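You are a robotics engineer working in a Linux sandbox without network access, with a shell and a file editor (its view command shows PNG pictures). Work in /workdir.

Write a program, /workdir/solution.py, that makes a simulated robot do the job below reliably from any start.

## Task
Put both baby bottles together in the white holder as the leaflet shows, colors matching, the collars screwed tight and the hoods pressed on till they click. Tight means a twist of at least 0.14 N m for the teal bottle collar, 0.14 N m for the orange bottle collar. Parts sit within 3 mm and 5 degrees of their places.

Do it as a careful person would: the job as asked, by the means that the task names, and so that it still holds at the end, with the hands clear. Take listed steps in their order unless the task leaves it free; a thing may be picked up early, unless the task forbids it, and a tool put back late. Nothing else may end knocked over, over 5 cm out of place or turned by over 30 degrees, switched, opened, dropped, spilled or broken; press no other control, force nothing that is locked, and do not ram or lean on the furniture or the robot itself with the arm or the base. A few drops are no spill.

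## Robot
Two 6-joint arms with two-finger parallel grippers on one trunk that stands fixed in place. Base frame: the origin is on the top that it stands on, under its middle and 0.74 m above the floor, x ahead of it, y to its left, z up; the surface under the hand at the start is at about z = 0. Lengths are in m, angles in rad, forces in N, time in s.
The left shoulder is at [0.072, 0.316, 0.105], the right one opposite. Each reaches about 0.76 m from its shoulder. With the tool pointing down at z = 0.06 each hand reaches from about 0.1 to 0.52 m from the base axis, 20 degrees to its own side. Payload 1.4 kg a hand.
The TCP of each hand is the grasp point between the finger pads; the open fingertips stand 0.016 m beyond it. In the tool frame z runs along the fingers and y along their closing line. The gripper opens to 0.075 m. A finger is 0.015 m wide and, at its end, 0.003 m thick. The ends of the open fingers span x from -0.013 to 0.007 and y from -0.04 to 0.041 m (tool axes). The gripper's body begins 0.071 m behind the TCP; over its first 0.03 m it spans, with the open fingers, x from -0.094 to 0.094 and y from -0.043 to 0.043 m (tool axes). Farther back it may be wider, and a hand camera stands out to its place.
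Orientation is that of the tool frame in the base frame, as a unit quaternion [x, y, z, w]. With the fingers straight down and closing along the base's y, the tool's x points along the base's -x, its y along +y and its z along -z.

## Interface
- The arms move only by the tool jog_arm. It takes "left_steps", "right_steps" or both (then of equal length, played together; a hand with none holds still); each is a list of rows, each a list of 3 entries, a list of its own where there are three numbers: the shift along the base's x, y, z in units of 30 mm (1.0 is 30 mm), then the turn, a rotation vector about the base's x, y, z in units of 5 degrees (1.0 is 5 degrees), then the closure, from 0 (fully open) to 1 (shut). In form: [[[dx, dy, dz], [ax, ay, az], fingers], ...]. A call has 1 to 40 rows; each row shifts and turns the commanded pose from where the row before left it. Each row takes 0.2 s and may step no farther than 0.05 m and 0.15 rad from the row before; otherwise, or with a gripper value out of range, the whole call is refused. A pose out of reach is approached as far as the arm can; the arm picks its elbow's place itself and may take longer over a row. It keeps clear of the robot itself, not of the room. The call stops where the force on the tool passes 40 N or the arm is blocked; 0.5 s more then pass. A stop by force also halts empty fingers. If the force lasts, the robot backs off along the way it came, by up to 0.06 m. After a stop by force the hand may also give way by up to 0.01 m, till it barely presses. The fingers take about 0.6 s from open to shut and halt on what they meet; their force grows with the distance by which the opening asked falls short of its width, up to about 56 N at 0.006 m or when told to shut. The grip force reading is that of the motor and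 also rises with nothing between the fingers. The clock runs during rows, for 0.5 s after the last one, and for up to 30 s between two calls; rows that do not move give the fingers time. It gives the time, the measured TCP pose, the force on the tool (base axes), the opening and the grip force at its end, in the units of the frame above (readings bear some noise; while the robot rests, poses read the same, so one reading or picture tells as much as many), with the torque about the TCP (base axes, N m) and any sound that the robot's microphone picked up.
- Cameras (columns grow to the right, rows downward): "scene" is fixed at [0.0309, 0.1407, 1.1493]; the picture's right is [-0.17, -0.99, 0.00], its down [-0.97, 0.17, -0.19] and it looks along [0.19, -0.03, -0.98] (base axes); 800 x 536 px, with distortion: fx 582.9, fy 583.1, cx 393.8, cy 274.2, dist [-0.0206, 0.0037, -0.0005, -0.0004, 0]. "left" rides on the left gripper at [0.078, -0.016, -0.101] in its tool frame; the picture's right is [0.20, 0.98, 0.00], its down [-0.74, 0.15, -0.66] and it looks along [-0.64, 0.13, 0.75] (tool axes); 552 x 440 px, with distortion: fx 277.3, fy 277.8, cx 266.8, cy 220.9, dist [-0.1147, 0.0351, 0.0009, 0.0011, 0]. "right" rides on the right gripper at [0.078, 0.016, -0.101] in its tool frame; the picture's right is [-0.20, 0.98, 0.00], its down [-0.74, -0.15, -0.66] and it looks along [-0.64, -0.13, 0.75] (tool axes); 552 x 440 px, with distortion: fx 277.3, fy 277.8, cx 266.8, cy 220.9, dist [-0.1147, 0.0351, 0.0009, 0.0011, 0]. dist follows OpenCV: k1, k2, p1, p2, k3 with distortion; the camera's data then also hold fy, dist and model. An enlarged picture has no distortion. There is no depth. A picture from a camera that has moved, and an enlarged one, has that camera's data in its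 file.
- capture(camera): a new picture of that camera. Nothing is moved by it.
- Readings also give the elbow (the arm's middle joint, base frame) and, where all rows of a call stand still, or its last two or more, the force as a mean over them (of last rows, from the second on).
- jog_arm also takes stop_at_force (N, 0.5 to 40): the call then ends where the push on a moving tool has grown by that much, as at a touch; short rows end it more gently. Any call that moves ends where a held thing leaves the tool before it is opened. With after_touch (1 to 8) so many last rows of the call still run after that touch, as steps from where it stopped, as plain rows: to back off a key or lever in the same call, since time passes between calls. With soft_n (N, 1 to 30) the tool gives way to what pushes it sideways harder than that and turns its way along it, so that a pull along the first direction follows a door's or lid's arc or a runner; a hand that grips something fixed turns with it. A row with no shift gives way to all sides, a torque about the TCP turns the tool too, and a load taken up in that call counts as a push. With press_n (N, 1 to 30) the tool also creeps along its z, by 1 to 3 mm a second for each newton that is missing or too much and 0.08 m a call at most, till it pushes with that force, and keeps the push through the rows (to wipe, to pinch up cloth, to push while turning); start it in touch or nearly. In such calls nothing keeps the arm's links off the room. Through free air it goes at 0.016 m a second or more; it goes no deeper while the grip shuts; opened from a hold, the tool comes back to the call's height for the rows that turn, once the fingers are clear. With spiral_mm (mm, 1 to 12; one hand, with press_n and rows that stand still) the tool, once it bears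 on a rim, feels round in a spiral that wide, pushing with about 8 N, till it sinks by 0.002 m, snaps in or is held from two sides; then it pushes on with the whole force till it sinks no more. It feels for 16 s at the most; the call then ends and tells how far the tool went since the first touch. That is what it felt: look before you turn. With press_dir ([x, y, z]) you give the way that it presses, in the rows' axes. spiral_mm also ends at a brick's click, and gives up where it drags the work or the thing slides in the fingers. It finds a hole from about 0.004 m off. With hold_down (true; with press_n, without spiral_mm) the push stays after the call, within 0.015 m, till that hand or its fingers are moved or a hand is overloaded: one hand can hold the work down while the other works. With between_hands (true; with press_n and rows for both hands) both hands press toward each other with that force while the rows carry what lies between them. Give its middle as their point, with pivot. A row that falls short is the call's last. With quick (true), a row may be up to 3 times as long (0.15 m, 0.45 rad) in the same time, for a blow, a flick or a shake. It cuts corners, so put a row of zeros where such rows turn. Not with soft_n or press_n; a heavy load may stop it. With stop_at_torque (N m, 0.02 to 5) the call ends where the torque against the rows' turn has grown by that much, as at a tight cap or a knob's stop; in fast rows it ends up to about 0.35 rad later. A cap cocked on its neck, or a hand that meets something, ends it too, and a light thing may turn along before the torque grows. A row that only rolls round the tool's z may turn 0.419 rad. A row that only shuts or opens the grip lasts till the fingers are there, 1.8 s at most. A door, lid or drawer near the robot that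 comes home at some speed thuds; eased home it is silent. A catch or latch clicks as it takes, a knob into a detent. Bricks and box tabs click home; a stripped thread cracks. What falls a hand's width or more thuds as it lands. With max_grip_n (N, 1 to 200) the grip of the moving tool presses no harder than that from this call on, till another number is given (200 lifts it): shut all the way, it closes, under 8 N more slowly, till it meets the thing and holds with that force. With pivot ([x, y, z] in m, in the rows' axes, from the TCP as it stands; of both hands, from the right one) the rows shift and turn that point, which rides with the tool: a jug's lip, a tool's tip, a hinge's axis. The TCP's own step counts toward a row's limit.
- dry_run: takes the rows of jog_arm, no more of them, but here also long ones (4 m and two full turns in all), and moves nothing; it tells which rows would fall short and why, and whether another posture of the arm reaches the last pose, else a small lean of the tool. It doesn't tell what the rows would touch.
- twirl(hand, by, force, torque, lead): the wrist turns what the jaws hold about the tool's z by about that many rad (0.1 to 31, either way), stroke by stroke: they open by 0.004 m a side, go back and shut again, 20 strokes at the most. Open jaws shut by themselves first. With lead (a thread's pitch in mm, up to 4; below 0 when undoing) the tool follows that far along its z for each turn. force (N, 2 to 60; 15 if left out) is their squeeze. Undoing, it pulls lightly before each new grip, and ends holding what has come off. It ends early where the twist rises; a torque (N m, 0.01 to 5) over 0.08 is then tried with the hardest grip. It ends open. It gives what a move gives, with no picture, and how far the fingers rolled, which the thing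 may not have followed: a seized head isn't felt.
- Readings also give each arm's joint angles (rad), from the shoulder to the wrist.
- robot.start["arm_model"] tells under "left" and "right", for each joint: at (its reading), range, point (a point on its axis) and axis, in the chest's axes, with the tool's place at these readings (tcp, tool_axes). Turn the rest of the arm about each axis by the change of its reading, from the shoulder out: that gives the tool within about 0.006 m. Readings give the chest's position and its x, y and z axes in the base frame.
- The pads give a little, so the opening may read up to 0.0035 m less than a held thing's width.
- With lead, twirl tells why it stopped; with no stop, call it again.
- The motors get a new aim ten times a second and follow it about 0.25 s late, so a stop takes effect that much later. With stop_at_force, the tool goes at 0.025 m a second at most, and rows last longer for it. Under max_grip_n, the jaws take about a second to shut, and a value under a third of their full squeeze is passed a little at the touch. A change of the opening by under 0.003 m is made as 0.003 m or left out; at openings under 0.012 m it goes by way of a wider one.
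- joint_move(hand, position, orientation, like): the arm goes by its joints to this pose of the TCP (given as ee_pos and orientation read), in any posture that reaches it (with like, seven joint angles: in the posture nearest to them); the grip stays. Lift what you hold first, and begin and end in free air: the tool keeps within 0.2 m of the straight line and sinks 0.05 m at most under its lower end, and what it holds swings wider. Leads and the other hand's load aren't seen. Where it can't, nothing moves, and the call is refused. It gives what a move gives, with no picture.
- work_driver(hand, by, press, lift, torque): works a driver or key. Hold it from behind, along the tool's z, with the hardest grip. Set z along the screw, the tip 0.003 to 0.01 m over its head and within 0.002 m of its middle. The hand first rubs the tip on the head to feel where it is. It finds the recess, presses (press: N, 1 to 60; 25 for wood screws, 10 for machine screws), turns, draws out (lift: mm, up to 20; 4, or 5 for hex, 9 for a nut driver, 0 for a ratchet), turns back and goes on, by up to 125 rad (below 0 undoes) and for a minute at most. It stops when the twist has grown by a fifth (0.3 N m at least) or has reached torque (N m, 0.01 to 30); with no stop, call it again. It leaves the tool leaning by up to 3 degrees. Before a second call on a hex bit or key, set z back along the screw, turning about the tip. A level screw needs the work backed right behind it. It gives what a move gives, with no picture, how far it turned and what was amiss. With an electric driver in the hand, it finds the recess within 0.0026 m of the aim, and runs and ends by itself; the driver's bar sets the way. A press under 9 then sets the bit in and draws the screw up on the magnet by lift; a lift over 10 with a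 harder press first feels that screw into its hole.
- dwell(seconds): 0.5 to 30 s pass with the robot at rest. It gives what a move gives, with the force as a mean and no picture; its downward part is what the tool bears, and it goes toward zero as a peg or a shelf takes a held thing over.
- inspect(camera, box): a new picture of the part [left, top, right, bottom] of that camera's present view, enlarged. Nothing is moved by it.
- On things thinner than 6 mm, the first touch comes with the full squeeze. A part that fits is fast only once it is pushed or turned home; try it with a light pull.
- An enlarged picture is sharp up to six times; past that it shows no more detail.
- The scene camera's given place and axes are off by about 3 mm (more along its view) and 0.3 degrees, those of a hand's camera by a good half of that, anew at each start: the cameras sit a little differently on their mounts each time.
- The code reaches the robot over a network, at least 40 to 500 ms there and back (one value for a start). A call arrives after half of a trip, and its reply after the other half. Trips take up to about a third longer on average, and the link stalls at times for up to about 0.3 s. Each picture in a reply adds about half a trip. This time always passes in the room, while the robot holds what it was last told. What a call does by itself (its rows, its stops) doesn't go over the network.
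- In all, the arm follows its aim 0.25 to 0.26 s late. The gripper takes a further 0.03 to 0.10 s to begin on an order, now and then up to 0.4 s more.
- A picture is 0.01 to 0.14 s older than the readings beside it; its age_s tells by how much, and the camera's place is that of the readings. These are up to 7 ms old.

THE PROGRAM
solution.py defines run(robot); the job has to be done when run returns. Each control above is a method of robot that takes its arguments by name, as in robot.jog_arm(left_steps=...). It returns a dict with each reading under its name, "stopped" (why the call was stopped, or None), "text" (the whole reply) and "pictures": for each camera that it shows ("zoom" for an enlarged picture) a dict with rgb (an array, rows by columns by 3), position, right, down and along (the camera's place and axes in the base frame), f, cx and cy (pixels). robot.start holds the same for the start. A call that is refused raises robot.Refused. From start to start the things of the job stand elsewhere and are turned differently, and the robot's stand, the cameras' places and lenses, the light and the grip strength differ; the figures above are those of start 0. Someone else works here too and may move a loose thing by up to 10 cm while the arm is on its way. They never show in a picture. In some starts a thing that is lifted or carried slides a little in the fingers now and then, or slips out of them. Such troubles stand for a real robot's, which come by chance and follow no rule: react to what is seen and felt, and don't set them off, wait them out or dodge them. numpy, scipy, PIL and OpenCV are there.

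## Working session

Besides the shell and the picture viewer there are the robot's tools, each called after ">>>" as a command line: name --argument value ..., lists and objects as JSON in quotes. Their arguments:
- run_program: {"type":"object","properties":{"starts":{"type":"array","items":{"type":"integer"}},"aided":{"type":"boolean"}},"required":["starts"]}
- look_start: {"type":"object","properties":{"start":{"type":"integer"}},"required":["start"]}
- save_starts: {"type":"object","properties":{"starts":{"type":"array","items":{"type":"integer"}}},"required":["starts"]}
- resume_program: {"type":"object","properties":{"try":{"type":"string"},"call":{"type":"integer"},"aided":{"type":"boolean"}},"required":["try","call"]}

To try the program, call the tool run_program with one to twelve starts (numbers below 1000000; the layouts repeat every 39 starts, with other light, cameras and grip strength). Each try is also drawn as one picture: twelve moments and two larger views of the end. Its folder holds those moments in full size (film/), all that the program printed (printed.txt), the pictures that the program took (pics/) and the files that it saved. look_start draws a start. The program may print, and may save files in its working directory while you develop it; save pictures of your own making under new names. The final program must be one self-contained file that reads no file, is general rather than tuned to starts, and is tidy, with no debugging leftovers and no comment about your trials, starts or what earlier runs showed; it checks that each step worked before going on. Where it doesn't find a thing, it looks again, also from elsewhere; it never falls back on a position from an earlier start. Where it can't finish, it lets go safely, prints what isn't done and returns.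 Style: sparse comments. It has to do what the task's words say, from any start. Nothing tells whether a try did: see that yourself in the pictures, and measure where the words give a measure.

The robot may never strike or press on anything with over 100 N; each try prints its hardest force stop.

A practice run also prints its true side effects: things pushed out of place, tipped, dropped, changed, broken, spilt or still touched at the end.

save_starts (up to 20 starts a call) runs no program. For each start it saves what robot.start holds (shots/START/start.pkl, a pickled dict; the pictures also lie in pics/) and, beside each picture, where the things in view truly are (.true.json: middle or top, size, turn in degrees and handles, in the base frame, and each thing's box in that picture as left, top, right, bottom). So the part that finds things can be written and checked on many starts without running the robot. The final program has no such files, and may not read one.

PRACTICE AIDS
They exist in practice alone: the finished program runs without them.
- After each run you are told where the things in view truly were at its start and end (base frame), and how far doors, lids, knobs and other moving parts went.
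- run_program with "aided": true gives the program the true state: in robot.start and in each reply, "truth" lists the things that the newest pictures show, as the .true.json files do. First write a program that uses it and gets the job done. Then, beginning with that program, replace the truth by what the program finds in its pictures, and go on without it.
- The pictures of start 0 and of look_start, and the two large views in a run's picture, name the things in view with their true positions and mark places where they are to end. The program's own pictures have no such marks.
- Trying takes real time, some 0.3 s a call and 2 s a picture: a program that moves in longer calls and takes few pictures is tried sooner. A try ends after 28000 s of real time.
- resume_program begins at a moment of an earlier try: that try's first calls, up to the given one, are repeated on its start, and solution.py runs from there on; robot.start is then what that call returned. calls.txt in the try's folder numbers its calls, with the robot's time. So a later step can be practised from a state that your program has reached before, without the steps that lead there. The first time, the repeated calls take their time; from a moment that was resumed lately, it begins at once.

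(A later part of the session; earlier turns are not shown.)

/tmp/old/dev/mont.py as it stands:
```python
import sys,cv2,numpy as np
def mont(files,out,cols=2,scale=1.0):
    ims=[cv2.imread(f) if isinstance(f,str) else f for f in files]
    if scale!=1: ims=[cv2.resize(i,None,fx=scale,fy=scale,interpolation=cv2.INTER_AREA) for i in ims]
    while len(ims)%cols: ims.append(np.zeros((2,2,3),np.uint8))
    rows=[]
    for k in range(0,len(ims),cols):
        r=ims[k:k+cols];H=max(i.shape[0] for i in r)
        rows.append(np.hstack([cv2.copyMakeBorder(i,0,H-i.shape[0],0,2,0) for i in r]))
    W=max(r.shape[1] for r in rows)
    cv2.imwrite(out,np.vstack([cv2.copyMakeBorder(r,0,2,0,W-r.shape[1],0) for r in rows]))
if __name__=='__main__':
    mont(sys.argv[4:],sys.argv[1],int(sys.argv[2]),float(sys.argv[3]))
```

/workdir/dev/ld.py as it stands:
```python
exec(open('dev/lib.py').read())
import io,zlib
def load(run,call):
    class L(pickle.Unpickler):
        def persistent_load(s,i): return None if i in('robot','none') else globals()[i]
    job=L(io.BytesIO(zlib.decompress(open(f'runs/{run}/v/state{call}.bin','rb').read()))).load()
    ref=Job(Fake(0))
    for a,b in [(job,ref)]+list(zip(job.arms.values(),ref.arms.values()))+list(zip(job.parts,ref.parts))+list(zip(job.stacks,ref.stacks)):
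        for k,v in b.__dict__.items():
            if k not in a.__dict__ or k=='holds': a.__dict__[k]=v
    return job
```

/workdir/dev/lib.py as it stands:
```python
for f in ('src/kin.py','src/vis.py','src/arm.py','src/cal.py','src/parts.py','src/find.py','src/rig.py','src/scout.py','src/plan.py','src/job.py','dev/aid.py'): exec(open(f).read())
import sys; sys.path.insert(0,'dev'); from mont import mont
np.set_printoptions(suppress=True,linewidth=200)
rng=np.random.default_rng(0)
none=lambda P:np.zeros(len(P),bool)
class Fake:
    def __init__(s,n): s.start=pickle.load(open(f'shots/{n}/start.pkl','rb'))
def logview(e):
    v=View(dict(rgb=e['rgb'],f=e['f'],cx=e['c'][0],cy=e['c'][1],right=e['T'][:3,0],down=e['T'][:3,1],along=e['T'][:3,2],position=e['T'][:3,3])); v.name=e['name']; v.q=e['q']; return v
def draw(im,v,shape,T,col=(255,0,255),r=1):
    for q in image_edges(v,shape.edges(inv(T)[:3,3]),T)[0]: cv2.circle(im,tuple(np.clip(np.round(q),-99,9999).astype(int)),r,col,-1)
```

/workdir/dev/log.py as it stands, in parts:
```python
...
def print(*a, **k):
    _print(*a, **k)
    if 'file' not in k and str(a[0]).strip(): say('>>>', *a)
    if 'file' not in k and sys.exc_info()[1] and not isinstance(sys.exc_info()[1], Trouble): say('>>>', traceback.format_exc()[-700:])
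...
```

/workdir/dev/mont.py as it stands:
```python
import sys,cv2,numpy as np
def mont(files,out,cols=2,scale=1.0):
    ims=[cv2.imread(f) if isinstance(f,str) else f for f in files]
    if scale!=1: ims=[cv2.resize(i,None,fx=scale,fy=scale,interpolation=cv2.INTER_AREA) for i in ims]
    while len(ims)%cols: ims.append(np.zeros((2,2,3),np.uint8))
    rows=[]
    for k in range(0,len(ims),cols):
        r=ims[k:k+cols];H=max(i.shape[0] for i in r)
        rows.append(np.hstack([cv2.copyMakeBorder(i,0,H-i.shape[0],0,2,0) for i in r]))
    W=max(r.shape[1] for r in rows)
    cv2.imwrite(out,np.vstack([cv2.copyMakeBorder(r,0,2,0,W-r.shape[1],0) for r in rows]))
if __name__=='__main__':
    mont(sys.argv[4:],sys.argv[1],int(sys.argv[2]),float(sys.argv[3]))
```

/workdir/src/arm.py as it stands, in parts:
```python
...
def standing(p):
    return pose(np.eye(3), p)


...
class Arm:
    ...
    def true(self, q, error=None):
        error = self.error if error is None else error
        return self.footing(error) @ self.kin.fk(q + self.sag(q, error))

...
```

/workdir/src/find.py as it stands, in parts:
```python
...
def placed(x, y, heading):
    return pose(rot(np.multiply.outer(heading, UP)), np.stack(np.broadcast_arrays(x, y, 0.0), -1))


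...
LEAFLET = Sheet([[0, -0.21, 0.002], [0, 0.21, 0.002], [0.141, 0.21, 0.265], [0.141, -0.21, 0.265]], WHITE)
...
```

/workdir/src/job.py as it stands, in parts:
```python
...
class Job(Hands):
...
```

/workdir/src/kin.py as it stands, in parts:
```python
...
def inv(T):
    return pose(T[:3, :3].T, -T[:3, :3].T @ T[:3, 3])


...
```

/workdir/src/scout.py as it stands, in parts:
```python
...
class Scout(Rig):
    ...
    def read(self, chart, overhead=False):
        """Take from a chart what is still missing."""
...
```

>>> resume_program --try "040_start140" --call 259

```text
start 140: the program ran to its end; ended at 586 s after 2 calls; force stops 1, the hardest at 40 N; side effects: none; picture: runs/041_start140/film.png
truly, at the start (base frame, m): bottle holder middle [0.24, -0.065, 0.016], turned -14.0 degrees; tall baby bottle middle [0.177, 0.106, 0.07], turned -172.0 degrees; long vent tube middle [0.426, 0.353, 0.013], turned 22.0 degrees; wide teat middle [0.221, 0.37, 0.019], turned -154.0 degrees; short baby bottle middle [0.407, -0.107, 0.045], turned -159.0 degrees; short vent tube middle [0.548, 0.363, 0.013], turned 171.0 degrees; wide teat middle [0.325, 0.122, 0.025], turned 0.0 degrees; teal bottle collar middle [0.176, -0.374, 0.01], turned -151.0 degrees; teal bottle hood middle [0.327, -0.226, 0.024], turned 51.0 degrees; orange bottle collar middle [0.483, -0.324, 0.01], turned 45.0 degrees; orange bottle hood middle [0.187, -0.205, 0.024], turned -41.0 degrees; drying stand middle [0.339, 0.251, 0.023], turned -104.0 degrees; pink button rim middle [0.315, -0.54, 0.012], turned -90.0 degrees; blue button rim middle [0.245, -0.54, 0.012], turned -90.0 degrees; leaflet middle [0.579, -0.007, 0.133], turned -91.0 degrees
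truly, at the end (base frame, m): bottle holder middle [0.24, -0.065, 0.016], turned -14.0 degrees; tall baby bottle middle [0.188, -0.054, 0.076], turned 178.0 degrees; long vent tube middle [0.188, -0.055, 0.087], turned 8.0 degrees; wide teat middle [0.221, 0.37, 0.019], turned -154.0 degrees; short baby bottle middle [0.291, -0.077, 0.051], turned -160.0 degrees; short vent tube middle [0.548, 0.363, 0.013], turned 171.0 degrees; wide teat middle [0.325, 0.122, 0.025], turned 0.0 degrees; teal bottle collar middle [0.176, -0.374, 0.01], turned -151.0 degrees; teal bottle hood middle [0.327, -0.226, 0.024], turned 51.0 degrees; orange bottle collar middle [0.483, -0.324, 0.01], turned 45.0 degrees; orange bottle hood middle [0.187, -0.205, 0.024], turned -41.0 degrees; drying stand middle [0.339, 0.251, 0.023], turned -104.0 degrees; leaflet middle [0.586, -0.004, 0.133], turned -94.0 degrees; blue button rim middle [0.245, -0.54, 0.012], turned -90.0 degrees; pink button rim middle [0.315, -0.54, 0.012], turned -90.0 degrees; green button rim middle [0.385, -0.68, 0.012], turned -90.0 degrees
{'stopped': 'stopped in row 17 (left hand): the force on the tool passed its limit at 40 N (the readings are from after the stop); the commanded pose is now the measured one', 't': 584.1, 'left_ee_pos': [0.5472, 0.31, 0.1064], 'left_orientation': [0.772, 0.587, 0.21, -0.123], 'left_force': [-7.9, 4.0, -2.1], 'left_torque': [-0.01, 0.01, 0.01], 'left_opening': 0.0615, 'left_gripper_force': 0.1, 'left_joint angles': [0.22, 0.747, 0.0, 1.033, 1.269, 2.053, -1.644], 'left_elbow': [0.2552, 0.257, 0.2991], 'right_ee_pos': [0.2401, -0.4514, 0.3422], 'right_orientation': [0.303, 0.838, -0.154, 0.426], 'right_force': [-0.4, 0.7, -0.4], 'right_torque': [0.02, -0.02, -0.03], 'right_opening':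 0.0751, 'right_gripper_force': 0.1, 'right_joint angles': [-0.703, -0.501, 0.0, 1.501, 1.201, 1.564, -0.005], 'right_elbow': [-0.0209, -0.2309, 0.3371], "left joints allow a turn about the tool's z of": [0.349, -1.047], 'chest position': [0.0, -0.0002, 0.105], 'chest axes': [[1.0, 0.0, 0.0], [0.0, 1.0, 0.0], [0.0, 0.0, 1.0]], 'stops so far': '1, the hardest at 40 N', 'stopped in row 17 (left hand)': 'the force on the tool passed its limit at 40 N (the readings are from after the stop); the commanded pose is now the measured one'}
```

```bash
cd /workdir && ./mk && ls runs/041_start140/pics | tail -6; python dev/mont.py /tmp/m2.png 2 1 $(ls runs/041_start140/pics/*.png | tail -2)
```

```text
300_scene.json
300_scene.png
301_left.json
301_left.png
```

View /tmp/m2.png

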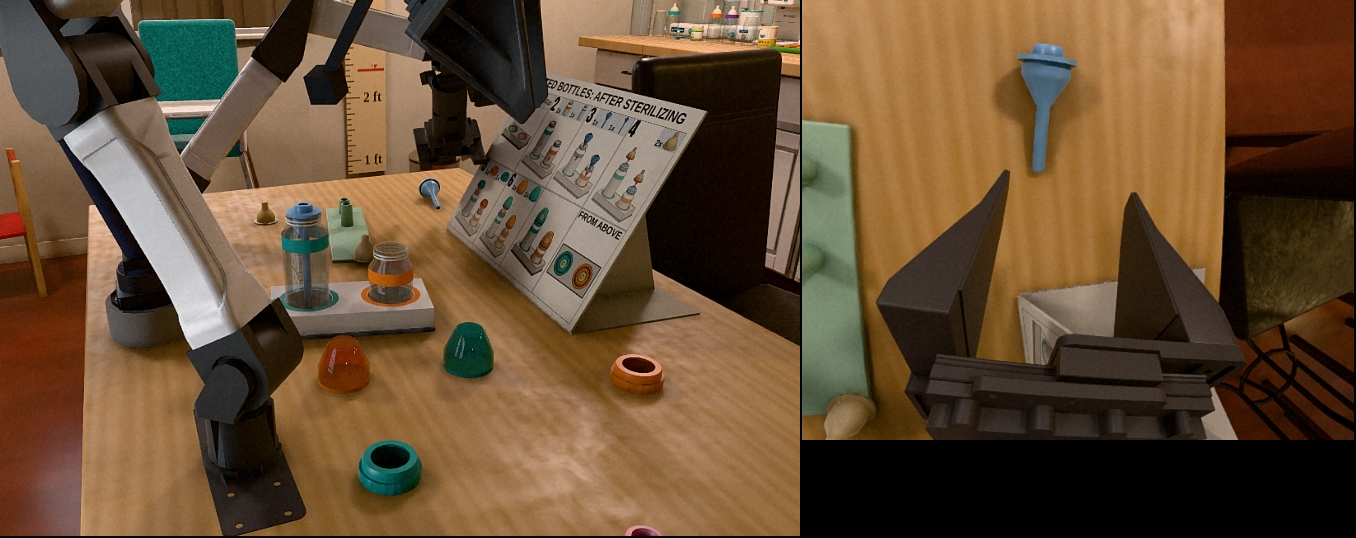

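View /tmp/m1.png

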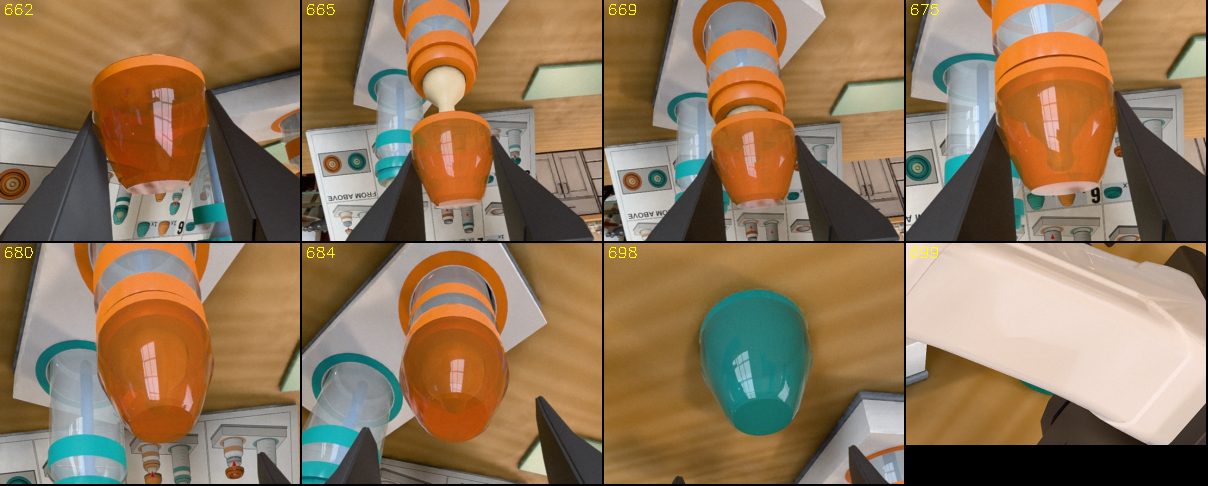

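```bash
cd /workdir && cat dev/rp.py | head -60; cat tcall; cat dev/tc.py | head -60; ./pv 040_start140 4 380 9 30
```

```text
# replay logged fits with the present code
exec(open('/workdir/dev/ds.py').read())
FRESH={p.name:p for s in [Stack('orange',ORANGE,'short',Holder.HOLE,90),Stack('teal',TEAL,'tall',-Holder.HOLE,140)] for p in s.parts}
def scene(e,last):
    job=state(e['run'],e['call']); v=calview(job,e['run'],e['n'],e['cam']); arm=job.arms[e['cam']]
    for p in job.parts: p.__dict__.update({k:getattr(FRESH[p.name],k) for k in ("shape","holds","vague")}); p.use(p.holds[0])
    for a in job.arms.values():
        T=a.kin.fk(v.q if a is arm else HOME); job.now[a.side+'_orientation']=Rot.from_matrix(T[:3,:3]).as_quat(); job.now[a.side+'_ee_pos']=T[:3,3]; a.opening=.075
    part=None
    if last:
        c=[p for p in job.parts if p.name==last['name'] and not p.seated and p.T is not None]
        if c:
            part=min(c,key=lambda p:np.linalg.norm(p.T[:3,3]-last['mid']))
            if last['grip'] is not None:
                z=np.array([np.sin(last['ang']),0,-np.cos(last['ang'])]); part.T=pose(np.stack([np.cross([0,1,0],z),[0,1,0],z],1),last['grip']-part.level*z); part.hand=arm
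                arm.opening={'teat':.029,'hood':.051}.get(part.kind,part.width-.001)
            else: part.T=standing(last['mid']-part.shape.height/2*UP)
    return job,v,arm,part
if __name__=='__main__':
    pat=sys.argv[1]; R=[]; es=list(sees(r'\S+(?: \S+)?',sys.argv[2:]))
    # stacks share a view with the part
    for f in sorted(sum((glob.glob('runs/%s*/trace.txt'%p) for p in sys.argv[2:]),[])):
        run=f.split('/')[1]
        for kind in (r'\S+-stack',r'teat|\w+ \w+'):
            first=None
            for e in sees(kind,[run]):
                if not re.search(pat,e['name']) or e['err'] is None or np.linalg.norm(e['err'])>0.012 or e['cam']=='scene': continue
                if 'stack' in e['name']:
                    last=next((x for x in sees(r'teat|\w+ \w+',[run]) if x['n']==e['n']),None)
                    job,v,arm,part=scene(e,last); body=next(s for s in job.stacks if s.colour in e['name'])
                    if not body.members: continue
                    body.steady(); wide=loose(body.T,5,1,0,1); mid=lambda:carry(next(iter(body.members)).T,[0,0,body.level/2])
                else:
                    if e['grip'] is None and e['T']>3: continue
                    job,v,arm,body=scene(e,e)
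                    if body is None: continue
                    body.cov=body.spread(1.2,.5,1.2,.7,1.5) if body.hand else loose(body.T,3,1,4,.5); wide=body.spread(4,1,4,2,8) if body.hand else loose(body.T,7,4,8,7); mid=lambda:carry(job.where(body),[0,0,body.shape.height/2])
                qs=[]; old=job.fit
                def fit(*a): f=old(*a); qs.append(f.quality); return f
                job.fit=fit; r=job.see(v,body,wide); err=1000*(mid()-(e['mid']-e['err']))
                R.append((max(qs),e['q'])); print(run[-2:],e['n'],e['name'],r,'q %.2f was %.2f'%(max(qs),e['q']),np.round(err),'was',e['err']*1000,np.round(1000*carry(body.T,body.level*UP),1) if body.hand else '')
    print(np.round(np.percentile(R,[0,5,25,50,75],axis=0).T,2))
#!/bin/sh
cd /workdir; export OMP_NUM_THREADS=1
python dev/tc.py 0 2 "$@" > /tmp/c0 2>&1 & python dev/tc.py 1 2 "$@" > /tmp/c1 2>&1; wait; cat /tmp/c0 /tmp/c1 | sort -n | sed 's/ pegs. cl[0-9]*//' | cut -c1-170
# first overviews of past runs: python dev/tc.py PART OF  (prints what is wrong)
exec(open('dev/td8.py').read().split('\nif __name__')[0]); exec(open('dev/lc.py').read().split('\n',1)[1])
import glob,re
def cases():
    out={}
    for run in sorted(glob.glob('runs/0*_start*')):
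        if not os.path.exists(run+'/v/chart2.npz') or 'STATE = ' in open(run+'/solution.py').read(): continue
        T=open(run+'/trace.txt').read(); T=T[T.find('calibrate R'):]; T=re.split('peer|plan ',T)[0]
        ks=re.findall(r'read chart(\d+)',T)
        if ks: out[int(run.split('start')[1])]=(run[5:],int(ks[-1]))
    return sorted(out.items())
def prepared(n,run,k):
    job=Job(Fake(n%39)); c=lchart(run,k); th=truth_of(n); job.calibrated=True
    h=next(o for o in th if o['name']=='bottle holder'); job.try_holder=lambda cam,T,plain:(job.cal.loosen(1,T),setattr(job,'holder_found',True),True)[-1]
    job.tool=lambda arm:np.eye(4)
    return job,c,th
if 'tc.py' in sys.argv[0]:
    only=[int(a) for a in sys.argv[3:]]
    for n,(run,k) in cases()[int(sys.argv[1])::int(sys.argv[2])]:
        if only and n not in only: continue
        job,c,th=prepared(n,run,k); job.read(c,True); print(n,report(job,c,th),flush=True)
```

View /tmp/m.png

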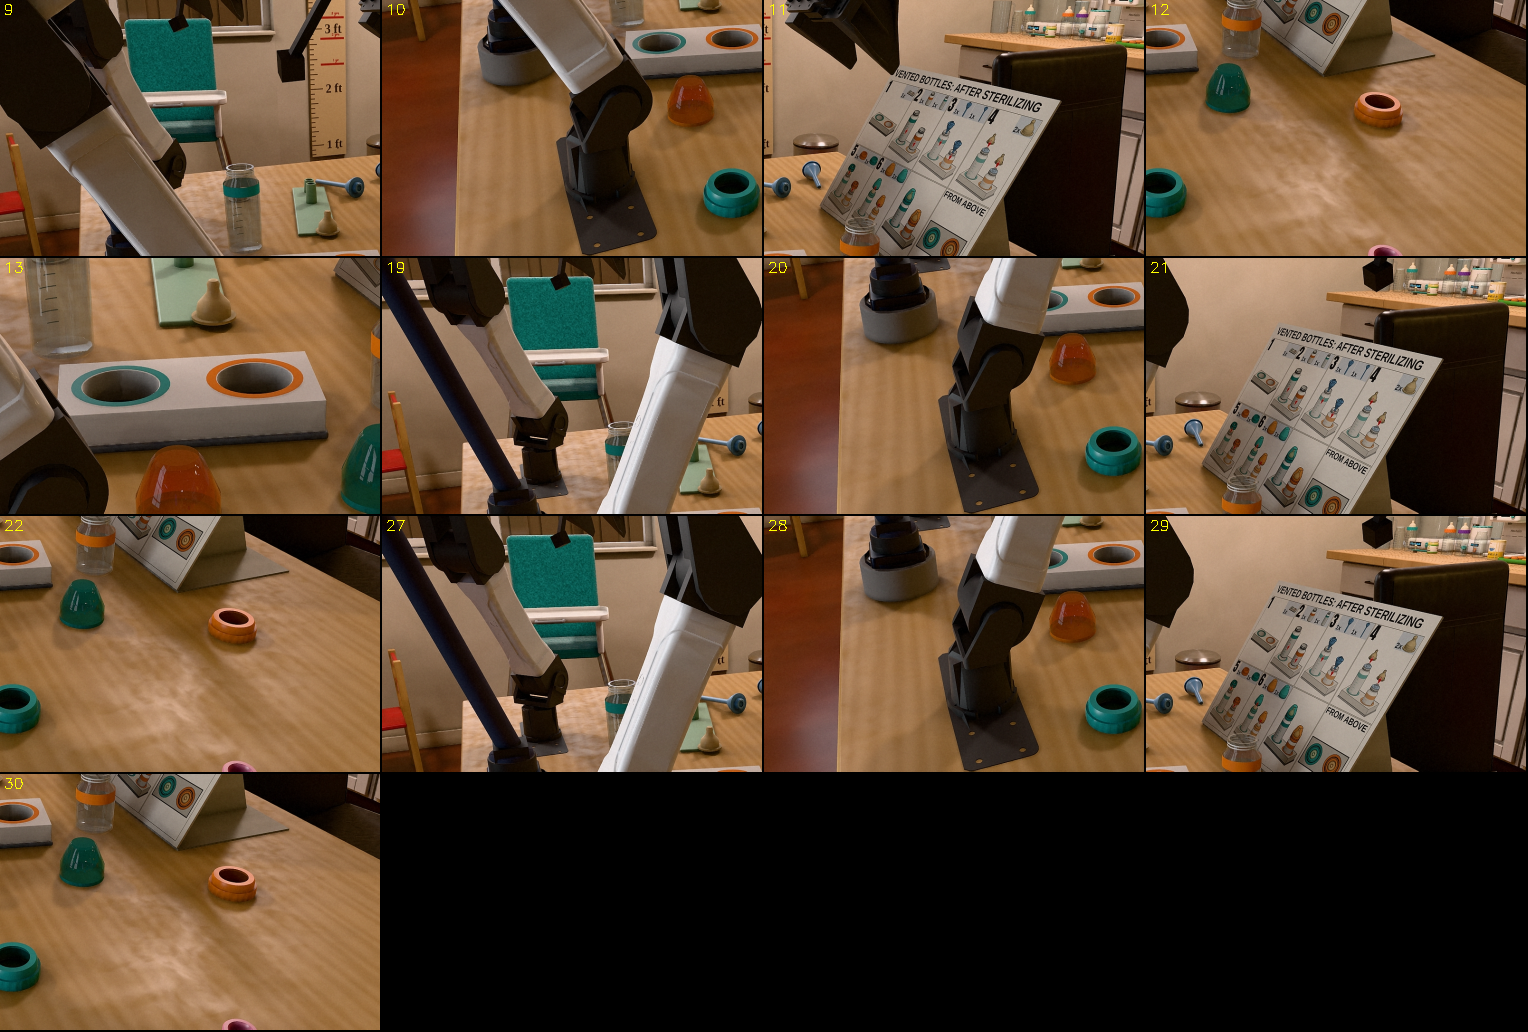

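```bash
cd /workdir && cat dev/td8.py dev/lc.py; ls shots | tr '\n' ' '; grep -h "read chart" runs/03[2-9]*/trace.txt | grep -o " h[0-9.]* .*others" | awk '{print}' | grep -c . ; for r in runs/03[2-9]*; do [ -f $r/trace.txt ] && echo -n "$(echo $r | sed 's/.*start//'):$(awk '/ plan /{exit} /read chart/{l=$0} END{print l}' $r/trace.txt | grep -o ' l[01]\.[0-9]*' | tr -d ' l') "; done
```

```text
exec(open('dev/td.py').read().split("if __name__")[0])
NAMES={'tall bottle':'tall baby bottle','short bottle':'short baby bottle','tall vent':'long vent tube','short vent':'short vent tube','teat':'wide teat'}
tname=lambda p:NAMES.get(p.name) or p.name.replace(' ',' bottle ')
def report(job,c,th):
    s=' '.join('%s%.2f'%(k[0],v) for k,v in job.shares.items())+' pegs%d cl%d'%(len(job.pegs),len(job.others))
    def err(name,T,h):
        mid=carry(T,[0,0,h/2]); o=min([o for o in th if o['name']==name],key=lambda o:np.linalg.norm(o['centre']-mid))
        return 1000*np.linalg.norm(o['centre']-mid),abs(min(o['tilt'],180-o['tilt'])-np.degrees(np.arccos(abs(T[2,2]).clip(0,1)))) if T[2,2]>-.9 else 180
    for p in job.parts:
        nm=p.name[0]+p.kind[:2]
        if p.T is None:
            vis=min(c.known[tuple(np.clip(c.project(carry(truthT(o),p.outline())).astype(int),0,[1899,999]).T[::-1])].mean() for o in th if o['name']==tname(p))
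            g=[err(tname(p),x.T,p.shape.height) for x in job.guesses if x.name==p.name]
            s+=' %s:%s'%(nm,'MISS' if vis>.85 else 'hid')+''.join('?(%.0f,%.0f)'%e for e in g)
        else:
            d,a=err(tname(p),p.T,p.shape.height)
            if d>18 or a>15: s+=' %s!BAD(%.0f,%.0f)'%(nm,d,a)
    return s
if __name__=='__main__':
  for n in map(int,sys.argv[1:]):
    t0=time.time(); job,c=chart(n); job.calibrated=True; job.read(c,True); print(n,report(job,c,truth_of(n)),'%.0fs'%(time.time()-t0),flush=True)
    for b in job.others:
        P=carry(b.T,np.array([[x,y,0] for x,y in((-1,-1),(-1,1),(1,1),(1,-1))])*b.half); cv2.polylines(c.rgb,[c.project(P*[1,1,0]).astype(np.int32)],True,(255,0,255),2)
    for p in job.parts:
        if p.T is not None: draw(c.rgb,c,p.shape,inv(c.T)@p.T,(0,255,255))
    cv2.imwrite('/tmp/d%d.png'%n,cv2.resize(c.rgb[150:,50:1850],None,fx=.5,fy=.5,interpolation=cv2.INTER_AREA)[...,::-1])
exec(open('dev/ld.py').read())
def lchart(run,k):
    z=np.load(f'runs/{run}/v/chart{k}.npz'); c=Chart('scene',z['eye']); c.rgb=cv2.imread(f'runs/{run}/v/chart{k}.jpg')[...,::-1].copy()
    c.known=np.unpackbits(z['known'])[:1900*1000].reshape(1000,1900).astype(bool); c.colour(); return c
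0 1 10 11 12 13 14 15 16 17 18 19 2 20 21 22 23 24 25 26 27 28 29 3 30 31 32 33 34 35 36 37 38 4 5 6 7 8 9 782
100:0.92 101:0.86 102:0.97 103:0.93 95:0.93 96: 97:0.89 98: 99:0.81 104:0.96 105:0.94 106:0.57 107:0.96 108:0.95 109:0.85 110:0.97 111:0.93 112:0.81 106: 111: 104:0.96 105:0.94 106:0.59 108:0.93 111:0.95 112:0.84 113: 114: 115:0.91 111:0.95 112:0.84 114: 116:0.91 117:0.93 118:0.93 119:0.98 120:0.88 121:0.93 122:0.88 123:0.89 124:0.96 125:0.98 126:0.90 127:0.93 128:0.99 129:0.99 130: 131:0.92 132:0.93 133:0.93 134:0.92 135:0.90 136:0.92 137:0.94 138:0.93 139:0.95 
```

```bash
cd /workdir && cat dev/td.py | head -60; cat dev/ld.py; for n in 96 98 113 114 130 106; do r=$(ls -d runs/0*_start$n | head -1); echo $r $(python -c "
import json;d=json.load(open('$r/pics/000_scene.json'));print(d['position'],d['along'],d['f'])"); grep -h "read chart" $r/trace.txt | cut -c1-70 | head -12; done; python dev/mont.py /tmp/m.png 3 0.62 $(for n in 96 98 113 114 130 106; do r=$(ls -d runs/0*_start$n | head -1); echo $r/pics/000_scene.png; done)
```

```text
exec(open('dev/lib.py').read())
import json,os
def armballs(job,grow=0.02):
    out=[]
    for a in job.arms.values():
        C,r=a.balls(job.joints(a)); out.append(np.c_[C,r+grow])
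    return np.vstack(out)
def truth_of(n):
    th=json.load(open(f'shots/{n%39}/pics/000_scene.true.json'))['things']
    if n%39==31: th.append({'name':'wide teat','centre':[0.406,0.39,0.012],'size':[.042,.042,.038],'yaw':-22,'tilt':115})
    return th
def chart(n):
    if n<39:
        job=Job(Fake(n)); v=job.lens['scene']; c=Chart('scene',v.T[:3,3]); c.add(v,armballs(job))
    else:
        L=pickle.load(open(f'tiles/{n}.pkl','rb')); job=Job(Fake(n%39)); c=Chart('scene',L[0]['T'][:3,3])
        for e in L: c.add(logview(e),e['balls']+[0,0,0,.02])
    c.colour(); return job,c
if __name__=='__main__':
    ims=[]
    for n in map(int,sys.argv[1:]):
        job,c=chart(n); m=c.maps
        im=sum(m[t][...,None]*np.array(col) for t,col in((TEAL,(0,160,160)),(ORANGE,(255,110,0)),(BLUE,(0,0,255)),(GREEN,(0,200,0)),(WHITE,(110,110,110)),(CREAM,(130,0,60))))
        ims.append(cv2.resize(np.hstack([c.rgb[100:,50:1850],np.clip(im,0,255).astype(np.uint8)[100:,50:1850]]),None,fx=.5,fy=.5,interpolation=cv2.INTER_AREA))
    cv2.imwrite('/tmp/m.png',np.vstack(ims)[...,::-1])
exec(open('dev/lib.py').read())
import io,zlib
def load(run,call):
    class L(pickle.Unpickler):
        def persistent_load(s,i): return None if i in('robot','none') else globals()[i]
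    job=L(io.BytesIO(zlib.decompress(open(f'runs/{run}/v/state{call}.bin','rb').read()))).load()
    ref=Job(Fake(0))
    for a,b in [(job,ref)]+list(zip(job.arms.values(),ref.arms.values()))+list(zip(job.parts,ref.parts))+list(zip(job.stacks,ref.stacks)):
        for k,v in b.__dict__.items():
            if k not in a.__dict__ or k=='holds': a.__dict__[k]=v
    return job
runs/032_start96 [-0.7748, 1.4242, 1.5331] [0.4826, -0.6067, -0.6317] 712.2
  10   10   read chart1 5s s0.93 others 28 missing: ['short bottle', '
  17   23   read chart2 3s s0.93 others 34 missing: ['short bottle', '
  24   38   read chart3 3s s0.93 others 37 missing: ['short bottle', '
  29   53   read chart4 3s s0.93 h0.99 others 37 missing: ['short bott
  85  152   read chart5 16s h1.00 s0.90 others 23 missing: ['short bot
  92  181   read chart6 7s h1.00 s0.90 others 25 missing: ['short bott
  98  204   read chart7 3s h1.00 s0.90 others 23 missing: ['short bott
 103  219   read chart8 1s h1.00 s0.90 others 23 missing: ['short bott
 108  232   read chart9 1s h1.00 s0.90 others 23 missing: ['short bott
 113  245   read chart10 2s h1.00 s0.90 others 23 missing: ['orange co
 117  252   read chart11 1s h1.00 s0.90 others 23 missing: ['orange co
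 122  263   read chart12 1s h1.00 s0.90 others 23 missing: ['orange co
runs/032_start98 [-0.1983, 0.5773, 0.676] [0.4727, -0.6932, -0.5442] 711.3
  11   11   read chart1 3s  others 9 missing: ['short bottle', 'short 
  18   22   read chart2 3s  others 16 missing: ['short bottle', 'short
  25   38   read chart3 4s s0.91 others 24 missing: ['short bottle', '
  31   55   read chart4 1s s0.91 others 24 missing: ['short bottle', '
  34   60   read chart5 2s s0.91 h0.88 others 22 missing: ['short bott
  89  165   read chart6 14s h1.00 s0.66 others 10 missing: ['short bot
  96  191   read chart7 8s h1.00 s0.90 others 10 missing: ['short bott
 102  214   read chart8 2s h1.00 s0.90 others 10 missing: ['short bott
 107  221   read chart9 0s h1.00 s0.90 others 10 missing: ['short bott
 110  228   read chart10 3s h1.00 s0.90 others 8 missing: ['orange col
 113  237   read chart11 4s h1.00 s0.90 others 8 missing: ['orange col
 116  246   read chart12 0s h1.00 s0.90 others 8 missing: ['orange col
runs/036_start113 [-0.6115, 0.9314, 1.1611] [0.5329, -0.5907, -0.6059] 712.2
  11   17   read chart1 5s h1.00 others 17 missing: ['short bottle', '
  18   36   read chart2 3s h1.00 s0.78 others 25 missing: ['short bott
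  24   47   read chart3 3s h1.00 s0.82 others 25 missing: ['short bott
  89  194   read chart4 14s h1.00 s0.79 others 15 missing: ['short ven
  96  217   read chart5 3s h1.00 s0.79 others 16 missing: ['short vent
 102  235   read chart6 2s h1.00 s0.79 others 15 missing: ['teal colla
 105  247   read chart7 0s h1.00 s0.79 others 15 missing: ['teal colla
 108  251   read chart8 0s h1.00 s0.79 others 15 missing: ['teal colla
 111  262   read chart9 0s h1.00 s0.79 others 15 missing: ['teal colla
 115  274   read chart10 2s h1.00 s0.79 others 15 missing: ['teal coll
 119  287   read chart11 0s h1.00 s0.79 others 15 missing: [] guess: [
runs/036_start114 [-0.0932, -0.0011, 0.6287] [0.5026, -0.008, -0.8645] 368.9
  11   18   read chart1 7s h1.00 s0.87 others 36 missing: ['short bott
  19   41   read chart2 2s h1.00 s0.87 others 36 missing: ['short bott
  26   58   read chart3 2s h1.00 s0.87 others 36 missing: ['short bott
  88  201   read chart4 16s h1.00 s0.87 others 17 missing: ['teat'] gu
  95  233   read chart5 2s h1.00 s0.87 others 17 missing: ['teat'] gue
 101  251   read chart6 1s h1.00 s0.87 others 17 missing: ['teat'] gue
 275  502   read chart7 2s h1.00 s0.87 others 18 missing: [] guess: ['
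 282  519   read chart8 1s h1.00 s0.87 others 18 missing: [] guess: []
 372  672   read chart9 2s h1.00 s0.87 others 16 missing: [] guess: ['
 379  689   read chart10 2s h1.00 s0.87 others 16 missing: [] guess: [
 408  748   read chart11 2s h1.00 s0.87 others 14 missing: [] guess: [
 415  766   read chart12 2s h1.00 s0.87 others 14 missing: [] guess: [
runs/038_start130 [-0.3803, 0.7206, 1.0557] [0.4155, -0.5911, -0.6914] 712.2
  11   18   read chart1 8s h1.00 s0.83 others 29 missing: ['short bott
  18   38   read chart2 2s h1.00 s0.83 others 35 missing: ['short bott
  26   48   read chart3 2s h1.00 s0.83 others 35 missing: ['short bott
  90  191   read chart4 18s h1.00 s0.84 others 24 missing: ['short ven
  99  222   read chart5 5s h1.00 s0.84 others 22 missing: ['short vent
 104  242   read chart6 3s h1.00 s0.84 others 22 missing: ['short vent
 108  254   read chart7 1s h1.00 s0.84 others 22 missing: ['short vent
 112  266   read chart8 1s h1.00 s0.84 others 22 missing: ['short vent
 116  280   read chart9 1s h1.00 s0.84 others 22 missing: ['short vent
 121  292   read chart10 1s h1.00 s0.84 others 22 missing: [] guess: [
 344  596   read chart11 3s h1.00 s0.84 l0.70 others 21 missing: [] gu
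 352  610   read chart12 2s h1.00 s0.84 l0.70 others 21 missing: [] gu
runs/033_start106 [-0.0928, -0.5052, 0.7808] [0.4033, 0.5377, -0.7404] 578.2
  10   10   read chart1 4s s0.82 others 12 missing: ['short bottle', '
  17   22   read chart2 2s s0.82 l0.61 others 15 missing: ['short bott
  24   36   read chart3 2s s0.82 l0.61 others 15 missing: ['short bott
  30   52   read chart4 1s s0.82 l0.61 others 15 missing: ['short bott
  34   63   read chart5 2s s0.82 l0.61 others 15 missing: ['short bott
  37   70   read chart6 1s s0.82 l0.61 others 15 missing: ['short bott
  41   81   read chart7 1s s0.82 l0.61 others 15 missing: ['short bott
  45   88   read chart8 2s s0.82 l0.61 others 15 missing: ['short bott
  48   96   read chart9 1s s0.82 l0.61 others 15 missing: ['short bott
  52  109   read chart10 1s s0.82 l0.61 others 15 missing: ['short bot
  56  122   read chart11 2s s0.82 l0.61 others 15 missing: ['short bot
  60  135   read chart12 1s s0.82 l0.61 others 15 missing: ['short bot
```

View /tmp/m.png

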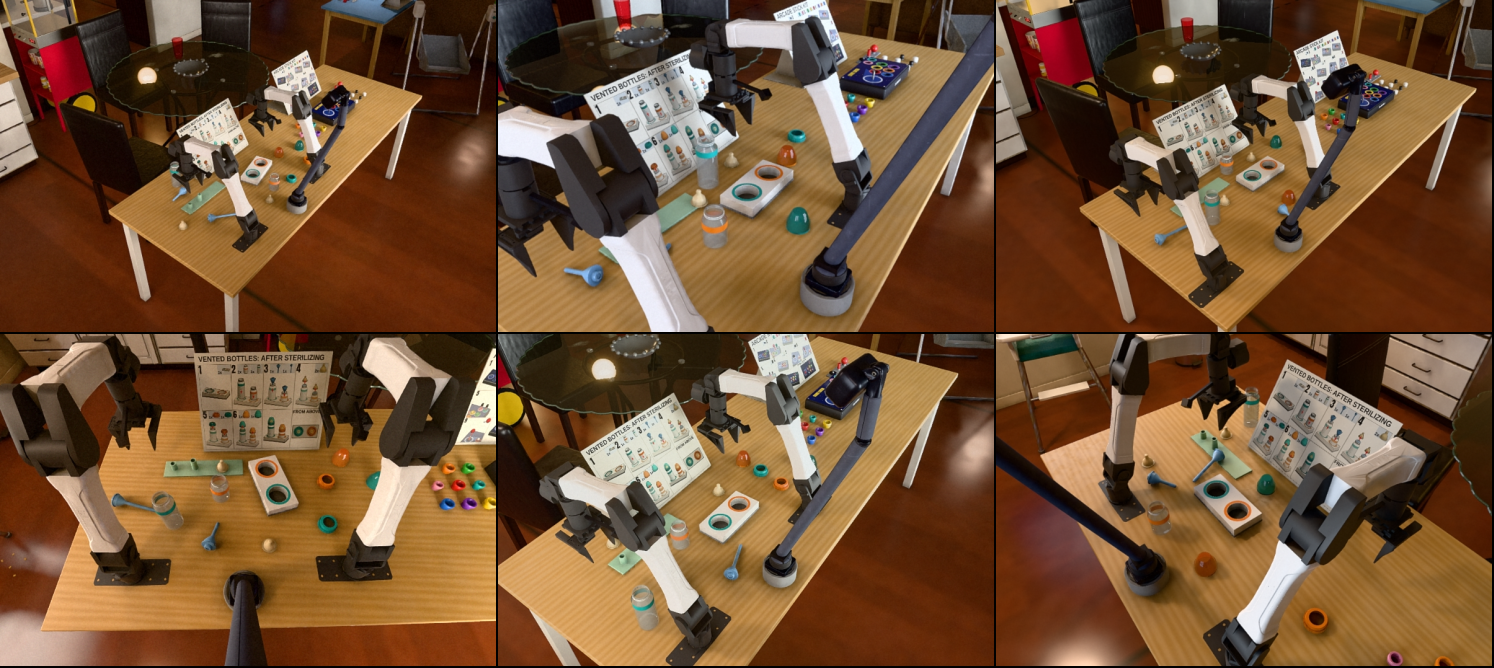

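```bash
cd /workdir && python - <<'E'
import json,glob,numpy as np
for n in range(39):
    th=json.load(open(f'shots/{n}/pics/000_scene.true.json'))['things']
    for c in ('left','right'):
        th+=json.load(open(f'shots/{n}/pics/000_{c}.true.json'))['things']
    l=[o for o in th if 'leaflet' in o['name']]; h=[o for o in th if o['name']=='bottle holder']
    print(n,[(o['centre'],o['yaw'],o['size']) for o in l][:1],h[0]['centre'][:2] if h else None, sorted({o['name'] for o in th if not any(k in o['name'] for k in ('bottle','vent','teat','stand','leaflet','button rim'))}))
E
```

```text
0 [] [0.385, 0.137] []
1 [([0.596, -0.065, 0.133], -89.0, [0.42, 0.193, 0.265])] [0.199, -0.144] []
2 [([0.604, -0.1, 0.133], -90.0, [0.42, 0.193, 0.265])] [0.247, -0.168] []
3 [([0.598, -0.2, 0.133], -90.0, [0.42, 0.193, 0.265])] [0.22, -0.226] []
4 [([0.593, -0.074, 0.133], -89.0, [0.42, 0.193, 0.265])] [0.183, -0.102] []
5 [] [0.18, 0.056] []
6 [([0.602, -0.109, 0.133], -88.0, [0.42, 0.193, 0.265])] [0.213, -0.227] []
7 [] [0.217, 0.299] []
8 [([0.604, -0.1, 0.133], -90.0, [0.42, 0.193, 0.265])] [0.301, -0.101] []
9 [] [0.302, 0.184] []
10 [] [0.23, 0.21] []
11 [] [0.234, 0.12] []
12 [] [0.309, 0.232] []
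13 [([0.577, -0.077, 0.133], -90.0, [0.42, 0.193, 0.265])] [0.255, -0.099] []
14 [] [0.297, 0.067] []
15 [([0.603, -0.1, 0.133], -90.0, [0.42, 0.193, 0.265])] [0.303, -0.139] []
16 [] [0.149, -0.027] []
17 [] [0.277, 0.123] []
18 [([0.605, -0.059, 0.133], -89.0, [0.42, 0.193, 0.265])] [0.32, -0.094] []
19 [] [0.386, 0.147] []
20 [([0.591, -0.215, 0.133], -89.0, [0.42, 0.193, 0.265])] [0.294, -0.216] []
21 [] [0.28, -0.264] []
22 [([0.581, 0.244, 0.133], -87.0, [0.42, 0.193, 0.265])] [0.294, 0.228] []
23 [([0.579, -0.007, 0.133], -91.0, [0.42, 0.193, 0.265])] [0.24, -0.065] []
24 [] [0.206, -0.022] []
25 [] [0.36, 0.067] []
26 [] [0.315, 0.16] []
27 [([0.604, 0.1, 0.133], -90.0, [0.42, 0.193, 0.265])] [0.136, 0.083] []
28 [] [0.29, 0.075] []
29 [] [0.295, 0.0] []
30 [([0.608, -0.004, 0.133], -90.0, [0.42, 0.193, 0.265])] [0.181, -0.004] []
31 [([0.598, -0.158, 0.133], -88.0, [0.42, 0.193, 0.265])] [0.356, -0.147] []
32 [] [0.171, 0.029] []
33 [([0.57, -0.038, 0.133], -87.0, [0.42, 0.193, 0.265])] [0.281, -0.108] []
34 [([0.59, -0.031, 0.133], -91.0, [0.42, 0.193, 0.265])] [0.217, -0.033] []
35 [([0.601, -0.162, 0.133], -89.0, [0.42, 0.193, 0.265])] [0.32, -0.228] []
36 [([0.585, -0.072, 0.133], -89.0, [0.42, 0.193, 0.265])] [0.332, -0.096] []
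37 [([0.601, 0.1, 0.133], -90.0, [0.42, 0.193, 0.265])] [0.283, 0.109] []
38 [([0.576, -0.03, 0.133], -88.0, [0.42, 0.193, 0.265])] [0.285, 0.016] []
```

>>> save_starts --starts '[1000,1001,1002,1003,1004,1005,1006,1007,1008,1009,1010,1011,1012,1013,1014,1015,1016,1017,1018,1019]'

```text
shots/1000: start.pkl, pics/000_scene.true.json, pics/000_right.true.json, pics/000_left.true.json
shots/1001: start.pkl, pics/000_scene.true.json, pics/000_right.true.json, pics/000_left.true.json
shots/1002: start.pkl, pics/000_scene.true.json, pics/000_right.true.json, pics/000_left.true.json
shots/1003: start.pkl, pics/000_scene.true.json, pics/000_right.true.json, pics/000_left.true.json
shots/1004: start.pkl, pics/000_scene.true.json, pics/000_right.true.json, pics/000_left.true.json
shots/1005: start.pkl, pics/000_scene.true.json, pics/000_right.true.json, pics/000_left.true.json
shots/1006: start.pkl, pics/000_scene.true.json, pics/000_right.true.json, pics/000_left.true.json
shots/1007: start.pkl, pics/000_scene.true.json, pics/000_right.true.json, pics/000_left.true.json
shots/1008: start.pkl, pics/000_scene.true.json, pics/000_right.true.json, pics/000_left.true.json
shots/1009: start.pkl, pics/000_scene.true.json, pics/000_right.true.json, pics/000_left.true.json
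shots/1010: start.pkl, pics/000_scene.true.json, pics/000_right.true.json, pics/000_left.true.json
shots/1011: start.pkl, pics/000_scene.true.json, pics/000_right.true.json, pics/000_left.true.json
shots/1012: start.pkl, pics/000_scene.true.json, pics/000_right.true.json, pics/000_left.true.json
shots/1013: start.pkl, pics/000_scene.true.json, pics/000_right.true.json, pics/000_left.true.json
shots/1014: start.pkl, pics/000_scene.true.json, pics/000_right.true.json, pics/000_left.true.json
shots/1015: start.pkl, pics/000_scene.true.json, pics/000_right.true.json, pics/000_left.true.json
shots/1016: start.pkl, pics/000_scene.true.json, pics/000_right.true.json, pics/000_left.true.json
shots/1017: start.pkl, pics/000_scene.true.json, pics/000_right.true.json, pics/000_left.true.json
shots/1018: start.pkl, pics/000_scene.true.json, pics/000_right.true.json, pics/000_left.true.json
shots/1019: start.pkl, pics/000_scene.true.json, pics/000_right.true.json, pics/000_left.true.json
```

```bash
cd /workdir; cp -r src src_old6; cat dev/lib.py; cat shots/1/pics/000_scene.json; head -c 900 shots/1/pics/000_scene.true.json; ls runs | sed 's/.*start//' | sort -un | wc -l
```

```text
for f in ('src/kin.py','src/vis.py','src/arm.py','src/cal.py','src/parts.py','src/find.py','src/rig.py','src/scout.py','src/plan.py','src/job.py','dev/aid.py'): exec(open(f).read())
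import sys; sys.path.insert(0,'dev'); from mont import mont
np.set_printoptions(suppress=True,linewidth=200)
rng=np.random.default_rng(0)
none=lambda P:np.zeros(len(P),bool)
class Fake:
    def __init__(s,n): s.start=pickle.load(open(f'shots/{n}/start.pkl','rb'))
def logview(e):
    v=View(dict(rgb=e['rgb'],f=e['f'],cx=e['c'][0],cy=e['c'][1],right=e['T'][:3,0],down=e['T'][:3,1],along=e['T'][:3,2],position=e['T'][:3,3])); v.name=e['name']; v.q=e['q']; return v
def draw(im,v,shape,T,col=(255,0,255),r=1):
    for q in image_edges(v,shape.edges(inv(T)[:3,3]),T)[0]: cv2.circle(im,tuple(np.clip(np.round(q),-99,9999).astype(int)),r,col,-1)
{"position": [0.0746, 0.1472, 1.0599], "right": [-0.8919, -0.4523, 0.0], "down": [-0.4394, 0.8663, -0.2375], "along": [0.1074, -0.2118, -0.9714], "f": 638.2, "cx": 393.8, "cy": 274.2, "fy": 638.4, "dist": [-0.0206, 0.0037, -0.0005, -0.0004, 0], "model": "radial", "age_s": 0.1}{"time_s": 0.0, "things": [{"name": "bottle holder", "centre": [0.199, -0.144, 0.016], "size": [0.204, 0.1, 0.032], "yaw": -103.0, "tilt": 0, "foot_top_z": [0.0, 0.032], "box": [345, 177, 464, 303]}, {"name": "tall baby bottle", "centre": [0.227, 0.041, 0.07], "size": [0.056, 0.056, 0.14], "yaw": 128.0, "tilt": 0, "foot_top_z": [0.0, 0.14], "box": [315, 299, 357, 345]}, {"name": "long vent tube", "centre": [0.354, -0.06, 0.013], "size": [0.042, 0.042, 0.141], "yaw": 106.0, "tilt": 83, "foot_top_z": [-0.021, 0.047], "box": [260, 221, 343, 254]}, {"name": "wide teat", "centre": [0.386, 0.183, 0.025], "size": [0.042, 0.042, 0.038], "yaw": 120.0, "tilt": 0, "foot_top_z": [0.006, 0.044], "box": [201, 348, 227, 374]}, {"name": "short baby bottle", "centre": [0.297, 0.201, 0.045], "size": [0.056, 0.056, 0.09], "yaw": -23.0, "tilt": 0, "foot_top_z": [0.0, 0.09], "box": [229, 376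, 273, 413]}, {"n85
```

```bash
cd /workdir && cat > dev/lf.py <<'E'
# start pictures of all starts seen, with the leaflet's true pose where known
exec(open('dev/lib.py').read())
import json,glob,os,re
TRUE={25:(.604,.05,-90),28:(.604,.05,-90),29:(.604,0,-90)}
for f in glob.glob('shots/*/pics/*.true.json'):
    for o in json.load(open(f))['things']:
        if o['name']=='leaflet': TRUE[int(f.split('/')[1])%39]=(*o['centre'][:2],o['yaw'])
def true_leaflet(n):
    if n%39 in TRUE:
        x,y,a=TRUE[n%39]; return placed(x,y,np.radians(a+90))@standing([-.0965,0,0])
DIRS={int(d.split('/')[1]):d for d in glob.glob('shots/*')}
for d in sorted(glob.glob('runs/*_start*')):
    if os.path.exists(d+'/pics/000_scene.png'): DIRS.setdefault(int(d.split('start')[1]),d)
def pic(f):
    d=json.load(open(f[:-4]+'.json')); d['rgb']=cv2.imread(f)[...,::-1].copy(); return d
def start_job(n):
    r=Fake(n if os.path.exists(f'shots/{n}') else n%39); r.start['pictures']['scene']=pic(DIRS[n]+'/pics/000_scene.png')
    job=Job(r); v=job.lens['scene']; v.name,v.q='scene',None
    return job,v
E
cat > /tmp/t.py <<'E'
exec(open('dev/lf.py').read())
print(len(DIRS),sorted(set(range(39))-set(TRUE)))
for n in (1000,1001,1002): print(Fake(n).start['left_ee_pos'],Fake(n%39).start['left_ee_pos'])
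ims=[]
for n in range(1000,1020):
    job,v=start_job(n); T=true_leaflet(n); im=v.rgb.copy()
    if T is not None: draw(im,v,LEAFLET,inv(v.T)@T)
    ims.append(im[...,::-1])
mont(ims,'/tmp/m.png',4,.48)
E
python /tmp/t.py
```

```text
137 [0, 7, 9, 10, 11, 12, 14, 16, 17, 19, 21, 24, 26]
[0.1752, 0.5325, 0.1248] [0.1752, 0.5327, 0.133]
[0.3984, 0.2977, 0.1225] [0.3989, 0.2977, 0.125]
[0.398, 0.2975, 0.135] [0.3979, 0.298, 0.1396]
```

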